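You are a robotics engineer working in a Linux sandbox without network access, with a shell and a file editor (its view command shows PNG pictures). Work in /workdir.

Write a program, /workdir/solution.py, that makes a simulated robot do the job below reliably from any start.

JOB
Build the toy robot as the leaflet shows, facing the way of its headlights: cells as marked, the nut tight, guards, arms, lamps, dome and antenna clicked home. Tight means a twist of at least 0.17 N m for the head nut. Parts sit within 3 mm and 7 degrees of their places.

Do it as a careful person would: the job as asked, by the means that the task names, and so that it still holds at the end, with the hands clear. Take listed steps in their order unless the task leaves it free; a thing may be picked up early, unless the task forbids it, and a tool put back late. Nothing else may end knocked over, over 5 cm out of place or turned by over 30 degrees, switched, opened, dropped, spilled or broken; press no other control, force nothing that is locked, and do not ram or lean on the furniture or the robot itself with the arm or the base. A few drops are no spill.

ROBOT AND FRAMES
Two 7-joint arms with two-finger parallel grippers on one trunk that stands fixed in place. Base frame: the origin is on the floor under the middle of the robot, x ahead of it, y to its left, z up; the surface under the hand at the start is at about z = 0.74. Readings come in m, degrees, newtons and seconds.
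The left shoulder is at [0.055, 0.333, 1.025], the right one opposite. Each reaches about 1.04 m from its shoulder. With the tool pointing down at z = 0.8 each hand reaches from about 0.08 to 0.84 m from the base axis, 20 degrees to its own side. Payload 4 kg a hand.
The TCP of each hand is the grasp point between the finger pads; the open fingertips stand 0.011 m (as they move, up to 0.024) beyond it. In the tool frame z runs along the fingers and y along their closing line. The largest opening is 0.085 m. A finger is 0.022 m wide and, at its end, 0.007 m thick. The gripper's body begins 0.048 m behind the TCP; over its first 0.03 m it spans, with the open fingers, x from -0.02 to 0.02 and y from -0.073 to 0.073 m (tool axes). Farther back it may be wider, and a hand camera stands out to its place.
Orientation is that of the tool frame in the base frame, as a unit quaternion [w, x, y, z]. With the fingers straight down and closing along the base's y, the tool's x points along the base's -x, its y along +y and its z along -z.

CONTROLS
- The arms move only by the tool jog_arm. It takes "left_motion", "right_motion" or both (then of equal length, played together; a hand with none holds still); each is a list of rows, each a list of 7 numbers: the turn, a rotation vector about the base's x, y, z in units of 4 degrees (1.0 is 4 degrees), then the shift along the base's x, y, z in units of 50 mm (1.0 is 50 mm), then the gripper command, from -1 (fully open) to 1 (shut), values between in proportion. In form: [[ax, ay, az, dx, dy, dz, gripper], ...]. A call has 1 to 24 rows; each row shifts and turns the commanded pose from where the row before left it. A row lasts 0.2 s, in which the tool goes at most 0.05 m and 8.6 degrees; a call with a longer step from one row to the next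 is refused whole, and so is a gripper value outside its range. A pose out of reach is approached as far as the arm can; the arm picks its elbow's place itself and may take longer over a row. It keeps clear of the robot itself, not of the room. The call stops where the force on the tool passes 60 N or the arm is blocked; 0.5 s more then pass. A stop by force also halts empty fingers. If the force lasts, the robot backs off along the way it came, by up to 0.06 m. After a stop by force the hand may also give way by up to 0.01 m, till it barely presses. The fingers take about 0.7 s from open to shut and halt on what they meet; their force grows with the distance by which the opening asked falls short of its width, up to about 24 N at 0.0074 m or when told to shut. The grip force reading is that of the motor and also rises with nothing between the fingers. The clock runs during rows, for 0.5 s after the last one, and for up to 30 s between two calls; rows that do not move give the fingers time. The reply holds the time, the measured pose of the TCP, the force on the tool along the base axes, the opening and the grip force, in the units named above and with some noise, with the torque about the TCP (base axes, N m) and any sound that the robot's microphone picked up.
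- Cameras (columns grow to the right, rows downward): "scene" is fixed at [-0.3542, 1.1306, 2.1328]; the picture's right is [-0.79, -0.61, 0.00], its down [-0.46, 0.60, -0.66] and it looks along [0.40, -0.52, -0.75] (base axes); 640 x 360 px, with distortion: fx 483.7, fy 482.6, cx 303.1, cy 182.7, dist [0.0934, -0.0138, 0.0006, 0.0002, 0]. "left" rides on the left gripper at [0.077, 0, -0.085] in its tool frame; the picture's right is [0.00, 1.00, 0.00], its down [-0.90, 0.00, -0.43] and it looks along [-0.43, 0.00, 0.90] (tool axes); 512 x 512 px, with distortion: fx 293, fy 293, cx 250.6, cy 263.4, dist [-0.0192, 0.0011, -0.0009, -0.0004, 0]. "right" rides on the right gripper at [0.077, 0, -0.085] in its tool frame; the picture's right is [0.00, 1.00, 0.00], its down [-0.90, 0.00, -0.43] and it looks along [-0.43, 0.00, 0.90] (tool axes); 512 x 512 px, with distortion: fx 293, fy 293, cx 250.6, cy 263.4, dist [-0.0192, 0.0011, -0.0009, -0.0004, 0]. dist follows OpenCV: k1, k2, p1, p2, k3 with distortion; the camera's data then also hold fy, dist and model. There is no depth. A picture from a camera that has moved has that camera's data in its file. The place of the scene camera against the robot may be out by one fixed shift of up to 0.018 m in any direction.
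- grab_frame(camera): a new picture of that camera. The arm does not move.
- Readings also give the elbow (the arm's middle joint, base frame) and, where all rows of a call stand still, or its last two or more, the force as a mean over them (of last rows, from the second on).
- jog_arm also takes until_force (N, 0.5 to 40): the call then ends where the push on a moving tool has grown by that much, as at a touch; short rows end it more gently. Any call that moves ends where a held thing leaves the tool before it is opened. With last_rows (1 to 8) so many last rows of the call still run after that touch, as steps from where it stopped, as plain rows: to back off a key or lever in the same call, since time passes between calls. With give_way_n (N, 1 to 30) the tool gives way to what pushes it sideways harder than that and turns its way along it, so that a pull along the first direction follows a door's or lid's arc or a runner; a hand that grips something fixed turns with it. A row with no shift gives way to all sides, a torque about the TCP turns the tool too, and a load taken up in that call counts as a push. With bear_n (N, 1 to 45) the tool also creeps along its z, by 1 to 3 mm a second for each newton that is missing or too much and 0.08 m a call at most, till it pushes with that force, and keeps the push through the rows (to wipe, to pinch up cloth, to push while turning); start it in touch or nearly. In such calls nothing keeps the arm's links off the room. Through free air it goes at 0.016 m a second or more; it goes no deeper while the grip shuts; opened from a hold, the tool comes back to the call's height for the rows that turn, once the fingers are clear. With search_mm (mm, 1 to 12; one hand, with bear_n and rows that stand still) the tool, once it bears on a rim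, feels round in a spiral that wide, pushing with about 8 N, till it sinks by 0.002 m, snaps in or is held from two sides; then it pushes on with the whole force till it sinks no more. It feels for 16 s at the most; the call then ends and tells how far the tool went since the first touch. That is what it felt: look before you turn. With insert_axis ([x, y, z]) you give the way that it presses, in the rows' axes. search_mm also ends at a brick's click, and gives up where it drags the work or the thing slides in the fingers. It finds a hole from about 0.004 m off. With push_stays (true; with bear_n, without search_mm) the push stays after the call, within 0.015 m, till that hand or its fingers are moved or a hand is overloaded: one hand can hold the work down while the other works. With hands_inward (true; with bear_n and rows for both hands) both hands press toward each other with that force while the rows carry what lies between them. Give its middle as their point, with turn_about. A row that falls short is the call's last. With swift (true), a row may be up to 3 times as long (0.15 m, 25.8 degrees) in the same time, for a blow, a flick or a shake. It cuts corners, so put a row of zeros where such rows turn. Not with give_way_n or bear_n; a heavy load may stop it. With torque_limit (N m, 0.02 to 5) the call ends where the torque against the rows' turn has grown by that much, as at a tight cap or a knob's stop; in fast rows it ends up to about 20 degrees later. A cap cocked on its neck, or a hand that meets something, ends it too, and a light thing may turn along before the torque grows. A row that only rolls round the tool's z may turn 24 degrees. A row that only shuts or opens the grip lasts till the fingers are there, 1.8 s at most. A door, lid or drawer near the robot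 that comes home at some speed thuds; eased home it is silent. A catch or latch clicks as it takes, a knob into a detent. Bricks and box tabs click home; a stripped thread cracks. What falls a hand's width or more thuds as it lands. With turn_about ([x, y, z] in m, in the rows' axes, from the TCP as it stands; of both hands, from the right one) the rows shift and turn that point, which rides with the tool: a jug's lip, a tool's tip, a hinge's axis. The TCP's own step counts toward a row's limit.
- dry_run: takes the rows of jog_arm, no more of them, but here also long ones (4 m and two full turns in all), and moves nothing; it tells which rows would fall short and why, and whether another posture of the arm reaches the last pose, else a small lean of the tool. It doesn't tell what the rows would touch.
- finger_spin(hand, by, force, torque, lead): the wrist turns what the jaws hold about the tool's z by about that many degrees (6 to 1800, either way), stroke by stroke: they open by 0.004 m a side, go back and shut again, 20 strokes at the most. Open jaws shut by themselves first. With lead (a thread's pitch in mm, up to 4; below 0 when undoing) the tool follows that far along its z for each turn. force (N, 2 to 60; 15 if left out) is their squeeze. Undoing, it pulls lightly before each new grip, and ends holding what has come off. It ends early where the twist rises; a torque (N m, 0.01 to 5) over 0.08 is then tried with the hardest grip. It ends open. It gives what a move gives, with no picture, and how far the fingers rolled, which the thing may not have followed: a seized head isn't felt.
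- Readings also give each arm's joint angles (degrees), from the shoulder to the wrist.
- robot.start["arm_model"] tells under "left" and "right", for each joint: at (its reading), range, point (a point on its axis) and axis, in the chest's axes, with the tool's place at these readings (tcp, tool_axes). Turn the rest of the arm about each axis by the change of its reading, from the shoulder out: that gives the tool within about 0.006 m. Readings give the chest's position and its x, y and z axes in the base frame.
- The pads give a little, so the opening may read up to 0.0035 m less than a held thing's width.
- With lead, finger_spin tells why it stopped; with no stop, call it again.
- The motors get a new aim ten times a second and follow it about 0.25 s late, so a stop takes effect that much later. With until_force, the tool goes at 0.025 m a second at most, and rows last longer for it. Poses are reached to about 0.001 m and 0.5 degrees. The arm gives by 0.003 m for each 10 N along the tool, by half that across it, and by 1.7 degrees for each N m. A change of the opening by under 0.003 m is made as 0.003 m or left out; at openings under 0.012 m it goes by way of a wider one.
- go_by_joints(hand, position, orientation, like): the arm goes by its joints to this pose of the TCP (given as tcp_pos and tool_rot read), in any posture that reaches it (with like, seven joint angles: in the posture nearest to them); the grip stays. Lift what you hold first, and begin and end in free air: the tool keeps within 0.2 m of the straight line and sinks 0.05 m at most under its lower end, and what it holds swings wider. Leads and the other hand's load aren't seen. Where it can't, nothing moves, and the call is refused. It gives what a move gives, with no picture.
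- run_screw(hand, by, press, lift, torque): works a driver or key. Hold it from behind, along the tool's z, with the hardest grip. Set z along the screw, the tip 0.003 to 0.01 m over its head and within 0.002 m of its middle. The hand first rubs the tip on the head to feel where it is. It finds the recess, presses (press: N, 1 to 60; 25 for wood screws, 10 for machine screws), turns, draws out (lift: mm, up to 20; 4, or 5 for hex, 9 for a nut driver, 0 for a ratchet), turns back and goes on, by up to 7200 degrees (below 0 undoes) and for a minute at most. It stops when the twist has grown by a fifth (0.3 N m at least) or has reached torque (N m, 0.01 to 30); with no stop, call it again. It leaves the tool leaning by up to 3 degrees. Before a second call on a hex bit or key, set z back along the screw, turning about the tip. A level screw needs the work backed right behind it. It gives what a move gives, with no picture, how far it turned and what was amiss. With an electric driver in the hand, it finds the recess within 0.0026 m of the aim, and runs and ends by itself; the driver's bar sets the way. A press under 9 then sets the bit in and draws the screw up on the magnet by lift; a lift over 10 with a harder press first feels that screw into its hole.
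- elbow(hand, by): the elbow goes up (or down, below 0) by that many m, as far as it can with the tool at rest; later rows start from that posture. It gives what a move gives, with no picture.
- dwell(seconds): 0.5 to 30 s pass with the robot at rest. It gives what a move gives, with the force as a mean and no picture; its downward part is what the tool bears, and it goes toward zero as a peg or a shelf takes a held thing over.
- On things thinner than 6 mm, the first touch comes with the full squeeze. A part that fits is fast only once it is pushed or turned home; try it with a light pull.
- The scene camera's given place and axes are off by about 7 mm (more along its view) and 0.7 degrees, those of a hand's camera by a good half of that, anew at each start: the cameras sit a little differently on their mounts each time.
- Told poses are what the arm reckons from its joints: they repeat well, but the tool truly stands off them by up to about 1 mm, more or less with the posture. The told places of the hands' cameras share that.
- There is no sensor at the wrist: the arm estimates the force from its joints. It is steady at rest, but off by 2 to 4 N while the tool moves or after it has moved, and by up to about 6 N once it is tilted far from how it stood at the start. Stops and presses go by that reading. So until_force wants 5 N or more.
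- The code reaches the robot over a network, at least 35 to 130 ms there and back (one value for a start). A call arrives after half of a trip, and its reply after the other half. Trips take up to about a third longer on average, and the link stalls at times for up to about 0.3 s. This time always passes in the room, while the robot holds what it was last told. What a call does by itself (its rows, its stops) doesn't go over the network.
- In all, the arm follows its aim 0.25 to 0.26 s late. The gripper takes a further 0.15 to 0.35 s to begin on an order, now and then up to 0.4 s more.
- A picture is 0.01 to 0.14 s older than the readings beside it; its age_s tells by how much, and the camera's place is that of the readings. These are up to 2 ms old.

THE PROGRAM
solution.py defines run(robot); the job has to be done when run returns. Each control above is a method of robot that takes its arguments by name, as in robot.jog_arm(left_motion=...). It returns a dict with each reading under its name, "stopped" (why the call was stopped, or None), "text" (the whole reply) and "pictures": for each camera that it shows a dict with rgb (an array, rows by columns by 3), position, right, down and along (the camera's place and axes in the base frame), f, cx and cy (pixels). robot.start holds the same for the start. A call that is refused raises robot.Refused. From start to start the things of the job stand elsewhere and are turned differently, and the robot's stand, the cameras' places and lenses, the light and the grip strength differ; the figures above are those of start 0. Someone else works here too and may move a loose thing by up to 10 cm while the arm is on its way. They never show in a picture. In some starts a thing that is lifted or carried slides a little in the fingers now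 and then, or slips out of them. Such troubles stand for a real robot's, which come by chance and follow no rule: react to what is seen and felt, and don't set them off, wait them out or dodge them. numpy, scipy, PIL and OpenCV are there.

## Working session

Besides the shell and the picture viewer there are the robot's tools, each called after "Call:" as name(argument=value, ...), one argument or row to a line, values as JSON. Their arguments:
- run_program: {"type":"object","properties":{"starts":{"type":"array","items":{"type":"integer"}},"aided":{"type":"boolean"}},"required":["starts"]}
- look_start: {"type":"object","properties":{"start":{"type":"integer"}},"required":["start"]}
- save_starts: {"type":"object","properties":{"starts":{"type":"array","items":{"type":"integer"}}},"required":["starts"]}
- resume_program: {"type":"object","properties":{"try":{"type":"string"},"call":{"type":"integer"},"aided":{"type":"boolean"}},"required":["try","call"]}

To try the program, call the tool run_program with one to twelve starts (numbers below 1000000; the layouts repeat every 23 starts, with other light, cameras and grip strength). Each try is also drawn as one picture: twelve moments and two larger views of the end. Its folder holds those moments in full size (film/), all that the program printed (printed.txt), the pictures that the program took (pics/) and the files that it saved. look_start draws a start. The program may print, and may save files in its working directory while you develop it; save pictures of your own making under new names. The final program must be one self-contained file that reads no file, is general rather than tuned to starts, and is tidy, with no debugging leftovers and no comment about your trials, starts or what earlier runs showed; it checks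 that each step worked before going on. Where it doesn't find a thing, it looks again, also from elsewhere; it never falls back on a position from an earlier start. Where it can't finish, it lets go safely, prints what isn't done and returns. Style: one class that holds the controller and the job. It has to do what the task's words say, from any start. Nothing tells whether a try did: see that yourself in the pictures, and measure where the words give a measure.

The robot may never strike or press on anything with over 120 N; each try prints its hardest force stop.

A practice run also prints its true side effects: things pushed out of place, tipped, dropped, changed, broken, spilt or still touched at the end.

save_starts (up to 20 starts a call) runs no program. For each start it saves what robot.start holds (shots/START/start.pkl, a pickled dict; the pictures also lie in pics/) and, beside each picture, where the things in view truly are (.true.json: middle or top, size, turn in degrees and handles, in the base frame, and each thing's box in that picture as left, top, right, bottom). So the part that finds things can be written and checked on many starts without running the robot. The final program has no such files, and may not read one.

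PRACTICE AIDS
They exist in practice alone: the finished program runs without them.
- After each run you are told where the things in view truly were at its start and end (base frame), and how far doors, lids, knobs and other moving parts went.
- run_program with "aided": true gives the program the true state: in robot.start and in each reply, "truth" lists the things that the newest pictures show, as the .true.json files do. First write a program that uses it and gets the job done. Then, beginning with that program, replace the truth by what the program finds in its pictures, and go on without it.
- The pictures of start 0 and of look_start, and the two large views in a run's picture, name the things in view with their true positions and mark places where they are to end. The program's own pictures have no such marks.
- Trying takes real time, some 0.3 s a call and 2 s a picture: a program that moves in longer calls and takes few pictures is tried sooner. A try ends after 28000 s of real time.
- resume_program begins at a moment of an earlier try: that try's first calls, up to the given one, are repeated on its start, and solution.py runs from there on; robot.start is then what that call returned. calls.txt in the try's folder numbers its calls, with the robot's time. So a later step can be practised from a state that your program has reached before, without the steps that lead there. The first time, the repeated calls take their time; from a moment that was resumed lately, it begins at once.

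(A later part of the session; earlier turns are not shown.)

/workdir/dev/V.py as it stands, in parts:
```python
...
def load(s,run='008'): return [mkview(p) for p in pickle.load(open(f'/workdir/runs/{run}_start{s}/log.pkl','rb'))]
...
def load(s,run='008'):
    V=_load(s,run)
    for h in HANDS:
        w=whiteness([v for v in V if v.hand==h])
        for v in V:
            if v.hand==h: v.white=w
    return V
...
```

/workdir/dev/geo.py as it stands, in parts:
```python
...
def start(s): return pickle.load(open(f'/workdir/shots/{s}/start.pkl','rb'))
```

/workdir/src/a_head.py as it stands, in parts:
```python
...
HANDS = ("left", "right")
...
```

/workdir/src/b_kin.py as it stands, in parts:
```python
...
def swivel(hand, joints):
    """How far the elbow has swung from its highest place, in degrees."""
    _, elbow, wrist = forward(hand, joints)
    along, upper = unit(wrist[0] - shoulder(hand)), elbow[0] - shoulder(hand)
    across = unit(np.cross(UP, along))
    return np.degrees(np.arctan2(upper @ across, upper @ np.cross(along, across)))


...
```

```bash
cd /workdir; sed -n 341,670p src/j_job.py
```

```text
        views, doubtful = [], []
        for yaw in (70, -70):
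            for view in self.look_at(moved(self.toy["base"].T, (0, 0, 0.16)), 0.27, slope(yaw, 50)):
                self.track(view, self.toy["base"])
                views.append(view)
        for step in STEPS:
            if step.click or step.parent != "base":
                found = self.measure(step, views)
                if found.evidence > 40 and (found.merit < 0.4 or found.lead > 1.5 and not found.home):
                    doubtful.append(step)
        return doubtful

    # ------------------------------------------------------------ handling

    def grasp(self, part, move):
        """Goes down on a part and shuts the fingers on it."""
        hand, tool = move.hand, part.T @ move.hold
        self.glide(hand, backed_off(tool, 0.045))
        self.creep(hand, tool)
        if apart(self.tool(hand), tool)[0] < 2.5 * MM:
            self.settle(hand, tool)
            self.grip(hand, 0)
            if -4 * MM < self.width(hand) - move.width < 3 * MM:
                part.hold, part.hand, part.width, part.fast = move.hold, hand, self.width(hand), False
                self.held, self.clicked = part, False
                return
            self.grip(hand, move.opening)
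        self.back_off(hand, 0.055)
        part.views = []
        raise RuntimeError("the fingers missed the %s" % part.kind.name)

    def take(self, part, move):
        """Picks a loose part up as planned."""
        hand, tool = move.hand, move.start @ move.hold
        part.T = move.start
        part.shunned.append((hand, tool))
        self.reach(hand, backed_off(tool, 0.055), move.opening)
        self.inspect(part, self.look(hand))
        if np.any(np.greater(apart(part.T, move.start), (5 * MM, 7))):
            part.shunned.pop()
            raise RuntimeError("the %s lies otherwise than planned" % part.kind.name)
        self.grasp(part, move)
        if part.home is None or part.kind.name not in HOMES:
            part.home = part.T
        self.glide(hand, shift(0.025 * UP) @ self.tool(hand), 0.006)

    def let_go(self):
        part, self.held = self.held, None
        part.T = self.tool(part.hand) @ inverse(part.hold)
        self.grip(part.hand, openings(part.width + 0.3 * MM)[1])
        self.back_off(part.hand, 0.045)

    def set_down(self, goal):
        """Leaves the held part on the mat."""
        part, hand, shape = self.held, self.held.hand, self.held.kind.shape
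        self.reach(hand, shift(0.03 * UP) @ goal @ part.hold)
        with contextlib.suppress(RuntimeError):
            self.regard_held(self.look(hand))
        self.settle(hand, shift(0.02 * UP) @ goal @ part.hold)
        self.creep(hand, goal @ part.hold)
        self.let_go()
        upright = aligning(goal[:3, :3] @ side_of(goal)[2, :3], UP) @ goal
        part.T, part.views = standing(shape, upright, np.r_[moved(goal, shape.middle)[:2], MAT_TOP]), []
        self.inspect(part, self.look(hand))

    def put_aside(self):
        """Frees the hand: its part goes back into its stand, or onto a free place of the mat."""
        part, room = self.held, self.room(self.held)
        choices = [landings(part.kind, SIDES, free_spot(room), lambda rest: 0.0), [(part.home[None], 0.0)]]
        for goals, fines in itertools.chain(*choices[::-1 if part.kind.name in HOMES else 1]):
            costs = station_costs(room, goals @ part.hold, part.width, openings(part.width)[1], 0.03)[HANDS.index(part.hand)] + fines
            if np.isfinite(costs.min()):
                return self.set_down(goals[np.argmin(costs)])
        raise RuntimeError("there is no place for the %s" % part.kind.name)

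    def best_fitting(self, step, part, room, T):
        """The best move from T to a step's seat; a panel that lies flat goes to the other hand, for an onward move."""
        direct = lambda T, hands: best_move(part, room, T, *seats(step, self.toy[step.parent].T), step.depth + 5 * MM, True, hands)
        if step.label != "panel" or T[2, 2] > 0.9:
            return direct(T, HANDS)
        moves = [best_move(part, room, T, meetings(taker), np.zeros(2), 0, False, [OTHER[taker]]) for taker in HANDS]
        for move, taker in zip(moves, HANDS):
            if np.isfinite(move.cost):
                move.onward = direct(move.goal, [taker])
                move.cost = (move.cost + move.onward.cost) / 2
        return min(moves, key=lambda move: move.cost)

    def hand_over(self, move):
        """Passes the held part to the other hand; gives that hand's move."""
        part, giver, onward = self.held, move.hand, move.onward
        self.reach(giver, move.goal @ aligning(onward.hold[:3, 2], -UP) @ part.hold)
        self.regard_held(self.look(giver))
        if not self.travel(onward.hand, part.T @ onward.hold @ shift(-0.13 * UP), onward.opening):
            raise RuntimeError("the hands found no way to meet")
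        self.grasp(part, onward)
        self.grip(giver, move.opening)
        self.glide(giver, self.tool(giver) @ shift(-0.12 * UP))
        return onward

    def fetch(self, step):
        """Takes a part for a step, by way of the mat if it can't go on the toy as it lies; gives the move."""
        for _ in range(4):
            plans = []
            for part in self.loose(step.kind):
                if part.T is None:
                    self.recover(part)
                self.study(part)
                plans.append((self.best_fitting(step, part, self.room(part), part.T), part))
            move, part = min(plans, key=lambda plan: plan[0].cost)
            detour, room = Record(cost=np.inf), self.room(part)
            if move.cost > 6.5:
                onward = lambda T: self.best_fitting(step, part, room, T).cost
                detour = best_stopover(part, room, free_spot(self.room()), side_of(step.seat), move.cost, onward)
            if np.isfinite(detour.cost):
                self.take(part, detour)
                part.shunned = []
                self.set_down(detour.goal)
            elif np.isfinite(move.cost):
                self.take(part, move)
                return self.hand_over(move) if hasattr(move, "onward") else move
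            else:
                break
        raise RuntimeError("no hand can fit the %s as it lies" % step.label)

    def over(self, step, height, peck=(0, 0, 0)):
        """The tool pose that has the held part at a height over its seat, a peck (x, y, yaw) aside."""
        parent = self.toy[step.parent].T
        return nudged(parent @ self.held.seat, np.r_[parent[:3, :3] @ (*peck[:2], height), 0, 0, peck[2]]) @ self.held.hold

    def height(self, step):
        """How high the held part is over its seat."""
        return ((self.tool(self.held.hand) - self.over(step, 0)) @ inverse(self.held.hold))[2, 3]

    def aim_at(self, step, move):
        """Notes in which of its alike poses, and from how high, the held part is to go into its seat."""
        part, parent = self.held, self.toy[step.parent].T
        part.seat, part.planned = nearest_alike(step.kind, step.seat, inverse(parent) @ move.goal), move.hold
        part.drop = step.drops[np.argmin(np.abs(step.drops - (move.goal - parent @ step.seat)[2, 3]))]

    def align(self, step, doubt=False):
        """Measures the held part and the toy in one picture, and makes sure that the hand still has room at the seat."""
        part, view = self.held, self.look(self.held.hand)
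        self.regard_held(view, doubt)
        self.track(view, self.toy[step.parent])
        if np.any(np.greater(apart(part.hold, part.planned), (3 * MM, 4))):
            drops = step.drops[step.drops >= part.drop]
            tools = np.array([self.over(step, drop + 2 * MM) for drop in drops])
            drops = drops[np.isfinite(crowding(self.room(part), [(hand_points(part.width), (np.inf,))], tools))]
            if not len(drops):
                raise RuntimeError("the %s has shifted too far in the fingers" % part.kind.name)
            part.drop = drops[0]

    def lower(self, step, peck):
        """Lowers the held part till it is in its seat or meets something. An arm swings in the fingers instead of
        pushing back, so its entry is seen, not felt."""
        hand, drop = self.held.hand, self.held.drop
        floor, probe = drop or -1.5 * MM, (3.5 if step.swings else 6) * MM
        entered = max(min(self.height(step) - 2 * MM, step.depth) - probe, floor)
        for stage, (target, stride, force) in enumerate(((entered, 0.002, 6), (drop + 4 * MM, 0.005, 12), (floor, 0.002, 8))):
            if target < self.height(step) - 0.3 * MM:
                self.creep(hand, self.over(step, target, peck), stride, force)
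            if step.swings and stage == 0:
                self.align(step, doubt=True)
            if self.height(step) > target + 1.8 * MM:
                return

    def insert(self, step):
        """Lowers the held part into its seat, feeling round for the way if it meets a rim."""
        hand, height = self.held.hand, step.depth
        self.align(step)
        if step.gate.any():
            self.glide(hand, self.over(step, height + 5 * MM, step.gate))
        for peck in PECKS:
            self.settle(hand, self.over(step, height + 3 * MM))
            self.align(step)
            self.settle(hand, self.over(step, height + 2 * MM, peck))
            self.lower(step, peck)
            if self.height(step) < self.held.drop + step.proud:
                return
            height = self.height(step) if self.height(step) < step.depth - 8 * MM else step.depth
        raise RuntimeError("the %s did not go in" % step.label)

    def withdraw(self, step):
        """Draws the held part off its seat."""
        rise = step.depth + 5 * MM - self.height(step)
        if rise > 0:
            self.glide(self.held.hand, shift(rise * UP) @ self.tool(self.held.hand), 0.006)
            aside = self.toy[step.parent].T[:3, :3] @ step.gate
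            self.glide(self.held.hand, shift(aside + 5 * MM * UP) @ self.tool(self.held.hand))

    def tighten(self):
        """Starts the held nut on its thread and spins it till it is tight."""
        part, hand = self.held, self.held.hand
        strokes = int(np.clip((160 - SIDE[hand] * self.joints(hand)[6]) / 8, 1, 24))
        self.play(hand, [(0, 0, 0, 0, 0, -np.radians(8))] * strokes, bear_n=5, insert_axis=[0, 0, -1], torque_limit=0.15)
        self.held = None
        for _ in range(6):
            self.call("finger_spin", hand=hand, by=720, lead=NUT_PITCH, torque=NUT_TORQUE, force=20)
            part.fast = "torque asked" in str(self.state["stopped"])
            if part.fast or self.width(hand) < 0.8 * part.width:
                break
        self.held = part

    def press(self, step, part):
        """Presses on a part with the shut fingers till it clicks, or has slid home; gives a list with a view of it."""
        parent, seen, rise = self.toy[step.parent], part.T, step.depth + 6 * MM
        part.T = nearest_alike(step.kind, parent.T @ step.seat, seen)
        plan, part.T = best_press(self.room(), part.T @ shift(step.top * UP)), seen
        if np.isinf(plan.cost):
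            return []
        hand, on_parent, self.clicked = plan.hand, inverse(parent.T) @ plan.tool, False
        self.reach(hand, shift((rise + 0.02) * UP) @ plan.tool, 0.0)
        self.track(self.look(hand), parent)
        tool = parent.T @ on_parent
        over = lambda: self.tool(hand)[2, 3] - tool[2, 3]
        done = lambda: self.clicked if step.click else over() < 3 * MM
        self.settle(hand, shift(rise * UP) @ tool)
        self.creep(hand, shift(-2 * MM * UP) @ tool, 0.003)
        for force in PUSHES if step.click else (14,):
            if not done() and over() > -4 * MM:
                self.push(hand, force, 0.7 * MM)
        part.fast = done()
        self.glide(hand, shift(0.04 * UP) @ tool)
        return [self.look(hand)]

    def retake(self, step, part):
        """Takes a part that sits askew off the toy again; gives the move that puts it back."""
        move = self.best_fitting(step, part, self.room(part), part.T)
        if np.isinf(move.cost):
            raise RuntimeError("no hand can take the %s again" % step.label)
        part.T = move.start
        self.reach(move.hand, backed_off(move.start @ move.hold, 0.055), move.opening)
        self.grasp(part, move)
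        del self.toy[step.label]
        if step.label == "nut":
            self.held = None
            self.call("finger_spin", hand=move.hand, by=-1800, lead=-NUT_PITCH, force=25)
            self.grip(move.hand, 0)
            self.held = part
        self.aim_at(step, move)
        self.withdraw(step)
        return move

    def place(self, step, move):
        """Fits the held part and lets go of it; gives a list with a view of it."""
        part, hand = self.held, self.held.hand
        self.aim_at(step, move)
        part.shunned = [*part.shunned, (hand, move.goal @ move.hold)]
        hover = lambda: self.over(step, step.depth + HOVER + np.linalg.norm(step.gate), 2 * step.gate)
        self.park(OTHER[hand])
        if len(self.toy) == 1 and self.travel(hand, relaxed(hand, shift(0.18 * UP) @ hover())):
            self.track(self.look(hand), self.toy["base"])  # the bare base is a loose thing, and may have been moved
        self.reach(hand, hover())
        try:
            self.insert(step)
            for k, force in enumerate(PUSHES[:2] if step.click and not step.swings else ()):
                if not self.clicked:
                    self.push(hand, force, 0.7 * MM * k)
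        except RuntimeError:
            if self.held:
                self.withdraw(step)
            else:
                self.toy[step.label], part.T, part.fast = part, self.toy[step.parent].T @ part.seat, self.clicked and step.click
            raise
        part.fast = self.clicked and step.click
        if step.label == "nut":
            self.tighten()
        self.toy[step.label] = part
        self.let_go()
        return [self.look(hand)]

    def mount(self, step):
        """One go at a step, from whatever the last one left; tells whether its part is now seen to be home."""
        if self.held:
            self.put_aside()
        views = [] if step.label in self.toy else self.place(step, self.fetch(step))
        part = self.toy[step.label]
        seated = self.check(step, part, views)
        for _ in range(2):
            if step.top and not (part.fast if step.click else seated):
                seated = self.check(step, part, self.press(step, part))
        if part.fast if step.click else seated and (part.fast or step.label != "nut"):
            return True
        self.place(step, self.retake(step, part))
        return False

    def persist(self, step):
        """Works at a step till it is done; tells whether it is."""
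        self.barred = []
        for _ in range(TRIES):
            try:
                if self.mount(step):
                    return True
            except self.setbacks as setback:
                print("%s: %s" % (step.label, setback))
        return False

    def clear_away(self):
        """Sets down what is held and takes both hands away from the toy."""
        for _ in range(2):
            if self.held:
                with contextlib.suppress(*self.setbacks):
                    self.put_aside()
        if self.held:
            with contextlib.suppress(*self.setbacks):
                self.creep(self.held.hand, shift(-0.35 * UP) @ self.tool(self.held.hand))
                self.let_go()
        for hand in HANDS * 2:
            self.park(hand)

    def build(self):
        """Does the job; gives the labels of the steps that are not done."""
        remaining = list(STEPS)
        try:
            self.survey()
            for again in (True, False):
                while remaining and self.persist(remaining[0]):
                    del remaining[0]
                if remaining:
                    break
                remaining = self.review() if again else []
        except self.setbacks as setback:
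            print(setback)
        self.clear_away()
        return [step.label for step in remaining]


def run(robot):
    remaining = ToyBuilder(robot).build()
    print("Not done: " + ", ".join(remaining) if remaining else "The toy robot is built.")
```

```bash
cd /workdir; cat src/h_find.py; cat dev/st.py dev/r1.py
```

```text
# ---------------------------------------------------------------- finding things on the bench

SIDES = [np.eye(4), turn(0, 90), turn(0, -90), turn(1, 90), turn(1, -90), turn(0, 180)]
ROUND = 24


def come_to_rest(shape, side):
    """The orientation into which a shape falls from one of its sides."""
    tips = turn(2, np.arange(0, 360, 30)) @ turn(1, 1) @ turn(2, -np.arange(0, 360, 30))
    for _ in range(40):
        tries = np.r_[[side], tips @ side]
        side = tries[np.argmin(np.max(tries[:, 2, :3] @ (shape.middle - shape.corners).T, axis=1) + 3e-5 * (np.arange(13) > 0))]
    return side


def kind_of(name, key, spins, common, rare, count=1, reversible=False):
    """A part's telling material, how many turns about z leave it the same, which of the SIDES it often lies on and
    which after a fall, and whether it is the same upside down."""
    shape = SHAPES[name]
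    rests = [come_to_rest(shape, SIDES[int(k)]) for k in common + rare]
    return Record(name=name, shape=shape, key=MATERIAL[key], spins=spins, count=count, sides=rests, common=rests[:len(common)] or rests,
                  reversal=shift(2 * shape.centre[2] * UP) @ SIDES[5] if reversible else np.eye(4))


KINDS = {row[0]: kind_of(*row) for row in (
    ("base", "grey", 1, "0", ""), ("torso", "blue", 1, "0", "135"), ("cover", "blue", 2, "0", "135"), ("head", "grey", 1, "0", "35"),
    ("guard", "red", 2, "0", "15", 2), ("panel", "cream", 1, "", "4"), ("antenna", "red", ROUND, "", "1"),
    ("waist ring", "black", ROUND, "0", "1", 1, True), ("arm", "black", 1, "012", "35", 2), ("cell", "navy", ROUND, "01", "5", 2),
    ("dome", "orange", ROUND, "0", "15"), ("backpack", "gold", 1, "0134", ""), ("neck ring", "brass", ROUND, "0", "1", 1, True),
    ("nut", "brass", ROUND, "015", ""), ("claw", "red", 1, "0", "134", 2, True),
    ("green lamp", "green", ROUND, "01", ""), ("red lamp", "red", ROUND, "01", ""))}
# Turns that leave a part's outline the same, but not its face.
TWINS = {**dict.fromkeys(("base", "torso", "head", "panel"), turn(2, 180)), "backpack": shift(0, 0, 0.05) @ turn(0, 180)}
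HOMES = {"panel": shift(np.r_[PANEL_SLOT, 0] * MM) @ turn(2, 180), "antenna": shift(np.r_[ANTENNA_BLOCK, 0] * MM)}
BENCH = np.array([(-0.183, -0.61), (0.34, 0.58)])


def lookup(view, points, table):
    """The entries of a picture-sized table under world points; zero out of view."""
    pixels, depth = project(view, points)
    pixels[depth < 0.02] = -9
    return cv2.remap(table, np.clip(pixels, -9, 999).astype(np.float32), None, cv2.INTER_NEAREST)


def uncovered(view, bodies):
    """The pixels that show neither the fingers nor one of the bodies."""
    size = view.image.shape[1::-1]
    free = render(view, list(bodies) + [(view.fingers, view.tool)], np.r_[0, 0, size], 2).face < 0
    return cv2.erode(cv2.resize(free.astype(np.float32), size, interpolation=cv2.INTER_NEAREST), np.ones((3, 3)))


def within_bench(mat, points):
    """Whether points are over the part of the table where things may lie."""
    local = moved(inverse(mat), points)[..., :2]
    return np.all((local > BENCH[0]) & (local < BENCH[1]), axis=-1)


def on_bench(view, mat):
    size = view.image.shape[1::-1]
    pixels = np.stack(np.meshgrid(np.arange(1.5, size[0], 4), np.arange(1.5, size[1], 4)), axis=-1)
    return cv2.resize(np.float32(within_bench(mat, at_height(view, pixels, TABLE_TOP))), size)


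def best_border(views, places, inside, outside):
    """The place that has wood on the outside of a border and none on its inside."""
    score = np.zeros(len(places))
    for view in views:
        wood = (cv2.blur(COLOUR_FITS[view.tones, MATERIAL["wood"]], (3, 3)) + 1) * uncovered(view, [])
        for k in range(0, len(places), 4000):
            within, beyond = (lookup(view, moved(places[k:k + 4000], side), wood) for side in (inside, outside))
            score[k:k + 4000] += np.sum((beyond - within) * (within * beyond > 0), axis=1)
    return places[np.argmax(score)]


def grid_of(xs, ys, z, yaws):
    x, y, yaw = np.reshape(np.meshgrid(xs, ys, yaws), (3, -1))
    places = turn(2, yaw)
    places[:, :3, 3] = np.c_[x, y, np.full(len(x), z)]
    return places


def border(half_x, half_y, count):
    """Points along a rectangle's four sides."""
    corners = oblong(half_x, half_y)
    points = np.linspace(corners, np.roll(corners, -1, axis=0), count + 2)[1:-1].reshape(-1, 2)
    return np.c_[points, np.zeros(len(points))] * MM


def find_mat(views):
    places = grid_of(np.arange(0.3, 0.68, 0.008), np.arange(-0.14, 0.26, 0.008), MAT_TOP, (-3, -1.5, 0, 1.5, 3))
    guess = best_border(views, places, border(131, 421, 12), border(149, 439, 12))
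    return fit(MAT, guess, certainty((0.01, 0.01, 1e-4), (0.02, 0.02, 2)), views, [], (8, 4, 2))


def find_leaflet(views, mat):
    card = turn(1, -65) @ shift(0.15, 0, 0)
    inside, outside = (moved(card, border(150 + d, 220 + d, 8)) for d in (-12, 12))
    places = mat @ grid_of(np.arange(0.1, 0.46, 0.012), np.arange(-0.5, 0.5, 0.012), TABLE_TOP - MAT_TOP, np.arange(-42, 43, 4))
    guess = best_border(views, places, inside, outside)
    return fit(LEAFLET, guess, certainty((0.01, 0.01, 0.001), (0.1, 0.1, 3)), views, [], (8, 5, 3))


def floor_under(mat, points):
    local = moved(inverse(mat), points)
    return np.where(np.all(np.abs(local[..., :2]) < np.multiply(MAT_HALF, MM), axis=-1), MAT_TOP, TABLE_TOP)


def standing(shape, orientation, spot):
    """A shape in the given orientation with its middle over a spot and its lowest point on it."""
    R = orientation[:3, :3]
    return pose(spot - np.r_[(R @ shape.middle)[:2], np.min(shape.corners @ R[2])], R)


def settled(shape, T, mat):
    """The pose in which a part comes to rest below T, and how sure that makes it; over the mat's edge it tips."""
    middle = moved(T, shape.middle)
    local = moved(inverse(mat), middle)
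    beyond = np.abs(local[:2]) - np.multiply(MAT_HALF, MM)
    edge = mat @ turn(2, 90 * np.argmax(beyond) + 180 * (local[np.argmax(beyond)] < 0))
    tips = np.arange(0, 33, 2) if -2 * MM < beyond.max() < shape.radius else np.zeros(1)
    tipped = shift(middle) @ edge @ turn(1, tips) @ inverse(edge)
    tipped[:, :3, 3] = middle
    tipped = tipped @ shift(-middle) @ T
    points = moved(tipped, shape.cloud)
    lift = np.max(floor_under(mat, points) - points[..., 2], axis=1)
    best = np.argmin(lift + 1e-5 * tips)
    level = np.ptp(floor_under(mat, points[best] + 2 * MM * np.sign(points[best] - middle))) == 0
    prior = certainty((0.01, 0.01, 3e-4), (1.0, 1.0, 20)) if level else certainty((0.01, 0.01, 0.003), (4, 10, 20), edge)
    return shift(0, 0, lift[best]) @ tipped[best], prior


def stand_of(kind, mat):
    """A list with a part's pose in its stand, if it has one."""
    return [mat @ HOMES[kind.name]] if kind.name in HOMES else []


def hot_spots(kind, views, mat):
    """Places on the bench that show a part's telling colour, the likeliest first."""
    shape, step = kind.shape, 4 * MM
    x, y = np.meshgrid(*[np.arange(*ends, step) for ends in BENCH.T])
    points = moved(mat, np.stack([x, y, np.full(x.shape, min(abs(shape.middle[2]), 0.03) + 2 * MM)], axis=-1))
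    heat = sum(lookup(v, points, np.maximum(COLOUR_ODDS[v.tones, kind.key] - 1, 0) * v.free) for v in views)
    heat = heat / np.maximum(sum(lookup(v, points, v.free) for v in views), 1)
    size = min(shape.radius, 0.06) / step
    heat = cv2.GaussianBlur(heat, (0, 0), 0.45 * size)
    peaks = (heat == ndimage.maximum_filter(heat, int(1.5 * size))) & (heat > 0.08 * heat.max() + 0.01)
    return points[peaks][np.argsort(-heat[peaks])]


def guesses_at(kind, spot, views, mat, sides):
    """A part on each side and in each heading, slid about a spot to where its colours suit best; best first."""
    shape = kind.shape
    size = min(shape.radius, 0.075)
    scale, half, slide = size / 15, 22, 12
    offsets = np.moveaxis(np.mgrid[-half - slide:half + slide + 1, -half - slide:half + slide + 1], 0, -1)
    points = spot + scale * np.stack([offsets[..., 1], -offsets[..., 0], 0 * offsets[..., 0]], axis=-1)
    merit = lambda v: lookup(v, points[half:-half, half:-half], v.free).mean() / np.linalg.norm(v.camera[:3, 3] - spot) ** 2
    layers = []
    for view in sorted(views, key=merit)[-2:]:
        eye = view.camera[:3, 3]
        overhead = Record(camera=pose(eye, turn(0, 180)), focal=np.full(2, (eye[2] - spot[2]) / scale),
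                          centre=half + (eye - spot)[:2] * (1, -1) / scale)
        odds = {m: lookup(view, points, COLOUR_ODDS[view.tones, m] * view.free) for m in np.unique(shape.materials)}
        layers.append((overhead, odds))
    guesses = []
    for side in sides:
        for yaw in np.arange(0, 360 / (kind.spins if abs(side[2, 2]) > 0.9 else 1), 15):
            T = standing(shape, turn(2, yaw) @ side, np.r_[spot[:2], floor_under(mat, spot)])
            score = 0
            for overhead, odds in layers:
                drawn = render(overhead, [(shape, T)], np.array([0, 0, 2 * half + 1, 2 * half + 1]))
                materials = drawn.materials[drawn.face]
                score = score + sum(cv2.matchTemplate(odds[m], np.float32(materials == m), cv2.TM_CCORR) for m in odds)
            row, column = np.unravel_index(np.argmax(score), score.shape)
            guesses.append((score.max(), shift((column - slide) * scale, (slide - row) * scale, 0) @ T))
    return [T for _, T in sorted(guesses, key=lambda guess: -guess[0])]


def difference(kind, A, B):
    """The angle between two poses of a part, where turns that leave it the same don't count."""
    spins = kind.spins
    if spins == ROUND:
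        return angle(A[:3, 2], B[:3, 2])
    return min(apart(A @ turn(2, 360 * k / spins), B)[1] for k in range(spins))


def contrast(views, shape, T, rivals, bodies):
    """The colour evidence for and against a shape at T, from the pixels that would differ with the rivals in its stead."""
    gains = [np.zeros(0)]
    for view in views:
        box = window(view, shape, T, 4)
        if box is not None:
            others = bystanders(view, shape, T, bodies) + [(view.fingers, view.tool)]
            this, that = (drawn.materials[drawn.face] for drawn in (render(view, some + others, box) for some in ([(shape, T)], rivals)))
            patch = np.s_[box[1]:box[3], box[0]:box[2]]
            differ = ndimage.binary_erosion(this != that, np.ones((2, 2))) & (view.image[patch].max(2) < 250)
            fits = COLOUR_FITS[view.tones[patch][differ]]
            fits[:, MATERIAL["other"]] = np.maximum(fits[:, MATERIAL["mat"]], fits[:, MATERIAL["wood"]])
            gains.append(fits[np.arange(len(fits)), this[differ]] - fits[np.arange(len(fits)), that[differ]])
    gains = np.concatenate(gains)
    return gains[gains > 0].sum(), -gains[gains < 0].sum()


def judged(shape, guess, prior, views, bodies, reaches=(7, 4, 2.5, 1.5), start=None):
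    """A fit with its colour evidence, its score in log odds, and its merit, which is near 1 for a true find."""
    found = fit(shape, guess, prior, views, bodies, reaches, start)
    pro, contra = contrast(found.views, shape, found.T, [], bodies)
    strayed = offset(found.T, guess)
    found.share, found.evidence = (pro + 1) / (pro + contra + 2), pro + contra
    found.score = found.support + 0.15 * (pro - contra) - strayed @ prior @ strayed / 2
    found.merit = (found.match + found.share) / 1.2 - 0.5
    return found


def lead_of(best, rivals):
    """How far a score is ahead of its rivals, in units of what chance makes of it; it is plain beyond 1."""
    return (best.score - max(rival.score for rival in rivals)) / np.sqrt(2 * abs(best.score) + 20)


def socket_proof(T, views):
    """Evidence that the backpack's socket, a dark spot, is at the end where T has it."""
    total = 0.0
    for view, (sign, end) in itertools.product(views, ((1, T), (-1, T @ TWINS["backpack"]))):
        spots = moved(end, np.c_[np.r_[circle(1.5, 6), np.zeros((1, 2)), circle(6.5, 8)], np.full(15, 50)] * MM)
        to_eye = view.camera[:3, 3] - spots[6]
        size = view.focal[0] * 6.4 * MM * (end[:3, 2] @ to_eye) / (to_eye @ to_eye)
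        grey = lookup(view, spots[None], np.float32(view.image.sum(2)) * view.free)[0]
        if size > 2 and grey.min() > 0:
            total += sign * np.clip(0.78 - grey[:7].min() / np.median(grey[7:]), -0.2, 0.3) * (size - 2) * 2
    return total


def twin_proof(kind, T, views, bodies):
    """Evidence that a part is as at T, not as its twin; it is plain beyond 1 or -1."""
    if kind.name == "backpack":
        return socket_proof(T, views)
    return np.subtract(*contrast(views, kind.shape, T, [(kind.shape, T @ TWINS[kind.name])], bodies)) / 150


def identify(kind, spot, views, bodies, mat, sides, known=()):
    """The pose at a spot that the views bear out best, with its lead; their free pixels must be marked."""
    twin = TWINS.get(kind.name, kind.reversal)
    differs = lambda A, B: min(difference(kind, A, B), difference(kind, A @ twin, B)) > 30
    homes = [home for home in stand_of(kind, mat) if np.linalg.norm((home[:3, 3] - spot)[:2]) < 0.03]
    stood = lambda T: (pose(np.r_[T[:2, 3], MAT_TOP], T), certainty((0.002, 0.002, 0.0006), (3, 3, 2)))
    judge = lambda T: judged(kind.shape, *(stood(T) if homes and T[2, 2] > 0.9 else settled(kind.shape, T, mat)), views, bodies)
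    guesses, rivals = guesses_at(kind, spot, views, mat, sides), []
    for k, T in enumerate(guesses):
        new_side = all(angle(T[2, :3], other[2, :3]) > 30 for other in rivals)
        if all(differs(T, other) for other in rivals) and (new_side or len(rivals) < 4 and k < 40):
            rivals.append(T)
    fits = [judge(T) for T in [*known, *homes, *rivals]]
    best = max(fits, key=lambda found: found.score)
    pivot = shift(moved(best.T, kind.shape.centre))
    fits += [judge(pivot @ turn(2, yaw) @ inverse(pivot) @ best.T) for yaw in (0, -12, 12, 180)]
    best = max(fits, key=lambda found: found.score)
    lead = lead_of(best, [Record(score=0)] + [found for found in fits if differs(found.T, best.T)])
    if kind.name in TWINS:
        proof = twin_proof(kind, best.T, best.views, bodies)
        best, lead = judge(best.T @ twin) if proof < 0 else best, min(lead, abs(proof))
    elif best.T[2, 2] < -0.5:
        best.T = best.T @ twin
    best.lead = lead
    return best


def in_fingers(shape, hold, width, view, bodies, doubt):
    """The pose of a held part that a view bears out best. It may have slid; the farther it would have swung, the
    poorer the fit must be, and the plainer the lead."""
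    local = moved(inverse(hold), shape.cloud)
    outside = np.maximum(np.abs(local[:, ::2] - (0, finger_tip(width) - 18 * MM)) - (11 * MM, 18 * MM), 0).sum(1)
    gap = outside - np.abs(local[:, 1])
    pivot = view.tool @ shift(local[gap < gap.min() + 1.5 * MM].mean(0) * (1, 0, 1))
    guess = view.tool @ inverse(hold)
    lever, fall = pivot[:3, 3] - guess[:3, 3], np.degrees(np.arctan2(-view.tool[2, 0], -view.tool[2, 2]))

    def tried(across, along, swung, swings, slides, ways=(0,)):
        fits = []
        for way, swing, slide in itertools.product(ways, swings, slides):
            frame = pivot @ turn(1, way)
            start = frame @ shift(slide * MM * UP) @ turn(1, swing) @ inverse(frame) @ guess
            prior = certainty((across * MM, 0.25 * MM, along * MM), (1, swung, 1), frame, lever)
            fits.append(judged(shape, guess, prior, [view], bodies, start=start))
        return max(fits, key=lambda found: found.score)

    best = tried(0.8, 1.0, 2, (0,), (0,))
    for good, lead, *search_for in ((np.inf, 0.6, 1.0, 4, 2.5, (0,), (-4, 0, 4, 8), (0, fall)[:1 + (abs(fall) > 15)]),
                                    (np.inf if doubt else 0.85, 1.0, 3, 4, 12, (0, -8, 8, -18, 18), (0, -4, 5)),
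                                    (0.7, 2.5, 4, 5, 40, (-30, 30, -45, 45, -62, 62, -80, 80), (0, -4, 5))):
        if best.merit < good and lead_of(other := tried(*search_for), [best]) > lead:
            best = other
    return best


def on_seat(shape, seat, depth, play, views, bodies):
    """The pose at or over a seat that the views bear out best, whether that is home, and the lead of that answer."""
    fits = []
    for up in np.r_[np.arange(0, min(depth + 3 * MM, 0.024), 4 * MM), np.arange(0.024, depth + 3 * MM, 7 * MM)]:
        if up < 0.024 or max(found.merit for found in fits) < 0.85:
            fits.append(judged(shape, shift(up * UP) @ seat, certainty((0.0007, 0.0007, 0.002), (2, 2, 3)), views, bodies, (4, 2.5, 1.5)))
            fits[-1].home = np.all(np.less(apart(fits[-1].T, seat), (play, 5)))
    best = max(fits, key=lambda found: found.score)
    best.lead = lead_of(best, [Record(score=0)] + [found for found in fits if found.home != best.home])
    return best


def mark_free(views, bodies, mat):
    for view in views:
        view.free = uncovered(view, bodies) * on_bench(view, mat)


def search(kind, views, bodies, mat, sides):
    """The best find of a part anywhere on the bench, among what the bodies leave uncovered."""
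    mark_free(views, bodies, mat)
    best = Record(merit=0, lead=0)
    for spot in [home[:3, 3] for home in stand_of(kind, mat)] + list(hot_spots(kind, views, mat)[:5]):
        found = identify(kind, spot, views, bodies, mat, sides)
        if found.score > 0 and within_bench(mat, moved(found.T, kind.shape.middle)):
            best = max(best, found, key=lambda found: found.merit)
        if best.merit > 0.85 or best.merit > 0.6 and kind.name in HOMES and best.T[2, 2] > 0.9:
            break
    return best
# load a saved state for offline planning
from S import *
import pickle,glob,time,resource,cProfile,pstats
rss=lambda:resource.getrusage(0).ru_maxrss/1024
class Unpick(pickle.Unpickler):
    def persistent_load(self, i): return KINDS[i[1:]] if i[0] == 'K' else {'L': LEAFLET, 'S': STANDS, 'F': LEAFLET_FOOT, 'V': None}[i]
def state(run,n):
    f=glob.glob(f'/workdir/runs/{run}/state_{n:04d}.pkl')[0]; d=Unpick(open(f,'rb')).load()
    B=ToyBuilder(Record(start={},Refused=KeyError)); vars(B).update(d)
    for h in HANDS:
        B.state[h+'_joint angles']=d['joints0'][h]
    for p in B.parts: p.views=[]
    return B
def step(l): return [s for s in STEPS if s.label==l][0]
def desc(m):
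    if not np.isfinite(m.cost): return 'inf'
    a,b=m.start@m.hold,m.goal@m.hold
    return '%.1f%s %d/%d w%.0f'%(m.cost,m.hand[0],angle(a[:3,2],-UP),angle(b[:3,2],-UP),m.width*1000)
from st import *
B=state('012_start108',72); st=step('right guard'); part=B.loose(st.kind)[0]
part.shunned=[]; B.barred=[]
room=B.room(part); m=best_stopover(part,room,free_spot(B.room()),side_of(st.seat),np.inf,lambda T:B.best_fitting(st,part,room,T).cost); print(desc(m))
h=m.hand; goal=backed_off(m.start@m.hold,.055); j=B.joints(h); start=forward(h,j)[0][0]
room=B.room(None,parked=False); L=[hand_points(.085),hand_points(.085,m.opening),hand_points(m.opening)]
print(reach_cost(room,h,goal), postures(h,goal))
outs,backs=exits(room,h,start,*L[:2]),exits(room,h,goal,L[2],L[1])
print([(round(c,1),t[:3,3]) for c,t in outs]); print([(round(c,1),t[:3,3],postures(h,t).round()) for c,t in backs])
for z in np.arange(0,.3,.03):
    t=shift(z*UP)@goal; jj=postures(h,t); print(round(z,2),reach_cost(room,h,t),unobstructed(room,L[1],t[None]),jj.round(),skeleton(h,jj)[0][[2,5]].ravel().round(2))
print(B.toy['base'].T[:3,3])
print(route(room,h,j,start,goal,L))
```

```bash
cd /workdir/dev; ls ../shots | tr '\n' ' '; cat > j1.py <<'E'
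from S import *
import pickle,glob
for f in sorted(glob.glob('/workdir/shots/*/start.pkl'),key=lambda f:int(f.split('/')[-2])):
    s=pickle.load(open(f,'rb'))
    out=f.split('/')[-2]
    for h in HANDS:
        j=np.array(s[h+'_joint angles'],float)
        out+=' | %s %s sw %.0f'%(j.round().astype(int),np.round(s[h+'_tcp_pos'],2),swivel(h,j))
    print(out)
E
./py j1.py; cat py; cat S.py
```

```text
0 1 10 105 11 112 116 117 119 12 120 122 125 128 13 130 132 135 14 15 16 17 18 19 2 20 21 22 3 4 5 6 7 8 9 0 | [-58  35 -97  90  35  94 143] [0.42 0.34 1.09] sw 54 | [ 41  17  -3  82   1  81 136] [ 0.37 -0.04  1.07] sw -4
1 | [-19  13 -29  86   6  83 170] [0.45 0.3  1.09] sw 11 | [ 10  23 -31  82  12  78 139] [ 0.45 -0.1   1.04] sw -17
2 | [  28   23   52   87  -18   79 -154] [0.49 0.39 1.04] sw -20 | [ 45  19   0  74   0  87 135] [ 0.38 -0.01  1.1 ] sw -3
3 | [ -9  21 -29  86  10  76 159] [0.49 0.24 1.03] sw 15 | [  8  22 -32  82  12  79 139] [ 0.45 -0.11  1.05] sw -17
4 | [  2  11 -23  85   4  84 154] [0.42 0.19 1.1 ] sw 9 | [ -3  17 -39  78  11  88 145] [ 0.43 -0.16  1.11] sw -18
5 | [ -6  22 -29  83  11  77 156] [0.5  0.22 1.03] sw 16 | [-12  17 -46  88  13  80 144] [ 0.42 -0.18  1.07] sw -19
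6 | [  -7   14   32   98   -8   70 -138] [0.39 0.54 1.02] sw -7 | [ 50  22   4  68  -1  91 134] [0.38 0.02 1.11] sw -2
7 | [ -1  18 -37  85  11  80 144] [0.43 0.15 1.07] sw 16 | [ -8  18 -45  87  13  80 143] [ 0.43 -0.16  1.06] sw -19
8 | [-32  30 -70  80  28  89 144] [0.48 0.26 1.08] sw 39 | [ -9  18 -45  86  13  81 144] [ 0.43 -0.17  1.07] sw -19
9 | [   0   32   44   77  -22   79 -136] [0.52 0.55 1.01] sw -23 | [ 49  24   1  79   0  76 132] [0.38 0.03 1.03] sw -3
10 | [ -3  20 -22  83   7  79 161] [0.49 0.24 1.05] sw 12 | [-18  28 -53  78  22  84 146] [ 0.5  -0.22  1.06] sw -30
11 | [  -5   30   38   78  -18   78 -137] [0.5  0.56 1.01] sw -18 | [ 44  18  -1  78   0  83 135] [ 0.38 -0.02  1.08] sw -4
12 | [  7  18 -29  77   9  86 144] [0.44 0.13 1.1 ] sw 15 | [  40   30   66   88  -27   80 -152] [ 0.51 -0.34  1.02] sw 32
13 | [-48  38 -89  93  38  87 137] [0.45 0.31 1.04] sw 53 | [  9  22 -30  80  11  81 140] [ 0.45 -0.11  1.06] sw -17
14 | [-47  38 -90  91  38  88 136] [0.45 0.3  1.04] sw 54 | [  0  20 -39  81  12  83 141] [ 0.44 -0.14  1.08] sw -19
15 | [-35  27 -84  89  27  88 132] [0.41 0.21 1.08] sw 40 | [-14  29 -49  80  22  81 145] [ 0.5  -0.2   1.04] sw -29
16 | [  -8    6   23   87   -2   87 -149] [0.38 0.5  1.11] sw -1 | [ 52  23   5  72  -2  85 133] [0.38 0.03 1.08] sw -1
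17 | [-16  25 -46  81  18  81 150] [0.49 0.23 1.05] sw 25 | [ 15  21 -23  73   8  88 143] [ 0.45 -0.1   1.1 ] sw -14
18 | [ -8  19 -46  79  13  88 142] [0.43 0.16 1.1 ] sw 21 | [-21  18 -60  82  16  88 142] [ 0.42 -0.19  1.11] sw -25
19 | [  3  17 -30  84   9  81 146] [0.43 0.15 1.07] sw 14 | [ -9  32 -48  79  24  79 142] [ 0.51 -0.18  1.02] sw -30
20 | [-40  31 -72  94  30  78 143] [0.46 0.29 1.01] sw 39 | [  9  23 -32  82  12  78 138] [ 0.45 -0.1   1.04] sw -18
21 | [ -4  17 -39  85  11  82 145] [0.43 0.16 1.07] sw 17 | [  2  21 -38  81  13  83 141] [ 0.44 -0.13  1.07] sw -19
22 | [-11  30 -48  79  22  80 144] [0.51 0.19 1.03] sw 29 | [-35  24 -58  92  20  76 154] [ 0.46 -0.29  1.03] sw -27
105 | [  32   24   63   80  -21   88 -151] [0.49 0.39 1.09] sw -27 | [ 45  18   1  73   0  89 135] [ 0.38 -0.01  1.11] sw -3
112 | [-50  43 -85  83  43  92 148] [0.5  0.38 1.04] sw 58 | [  8  34 -31  68  17  82 143] [ 0.53 -0.11  1.03] sw -23
116 | [-40  24 -69  84  23  87 152] [0.46 0.29 1.08] sw 33 | [ -9  18 -45  87  13  79 143] [ 0.43 -0.16  1.06] sw -19
117 | [110 -35  74  94  34  96 145] [0.4  0.37 1.1 ] sw 56 | [ 34  16 -11  83   3  81 135] [ 0.37 -0.04  1.07] sw -7
119 | [-12  24 -38  83  15  78 153] [0.49 0.23 1.04] sw 20 | [-10  18 -47  86  14  81 143] [ 0.43 -0.17  1.07] sw -20
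120 | [  0  13 -29  82   6  87 151] [0.42 0.18 1.11] sw 12 | [-34  33 -75  85  32  86 140] [ 0.48 -0.26  1.05] sw -44
122 | [ -8  31 -45  78  22  79 143] [0.52 0.17 1.02] sw 28 | [-22  13 -52  90  10  82 150] [ 0.41 -0.21  1.08] sw -17
125 | [ -6  26 -35  80  15  79 151] [0.5  0.2  1.04] sw 20 | [ -9  18 -44  88  12  79 144] [ 0.43 -0.17  1.06] sw -19
128 | [112 -30  81  91  30  93 150] [0.41 0.35 1.11] sw 47 | [ 35  17 -10  88   3  75 135] [ 0.37 -0.05  1.04] sw -6
130 | [  0  11 -26  86   5  85 155] [0.42 0.2  1.1 ] sw 9 | [-25  18 -62  86  16  85 142] [ 0.42 -0.2   1.09] sw -25
132 | [ -6  18 -24  81   7  82 163] [0.48 0.25 1.08] sw 12 | [ -4  19 -42  84  13  82 142] [ 0.43 -0.15  1.07] sw -19
135 | [138 -44  81  85  44 100 129] [0.47 0.27 1.08] sw 66 | [ 22  22 -17  73   6  86 142] [ 0.45 -0.08  1.08] sw -11
#!/bin/bash
cd /workdir/dev; PYTHONPATH=/workdir/dev:$PYTHONPATH exec python "$@"
import sys,glob,os; sys.path.insert(0,'/workdir/dev')
os.environ.setdefault('OPENBLAS_NUM_THREADS','1')
import linecache
_src=''.join(open(_f).read() for _f in sorted(glob.glob('/workdir/src/*.py')))
_src=_src.replace('return Record(points=points[keep], normal','return Record(share=share[keep], edges=edges[edge][keep], points=points[keep], normal')
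linecache.cache['SRC']=(len(_src),None,_src.splitlines(True),'SRC')
exec(compile(_src,'SRC','exec'))
cv2.setNumThreads(1)
np.set_printoptions(precision=4,suppress=True,linewidth=160)
```

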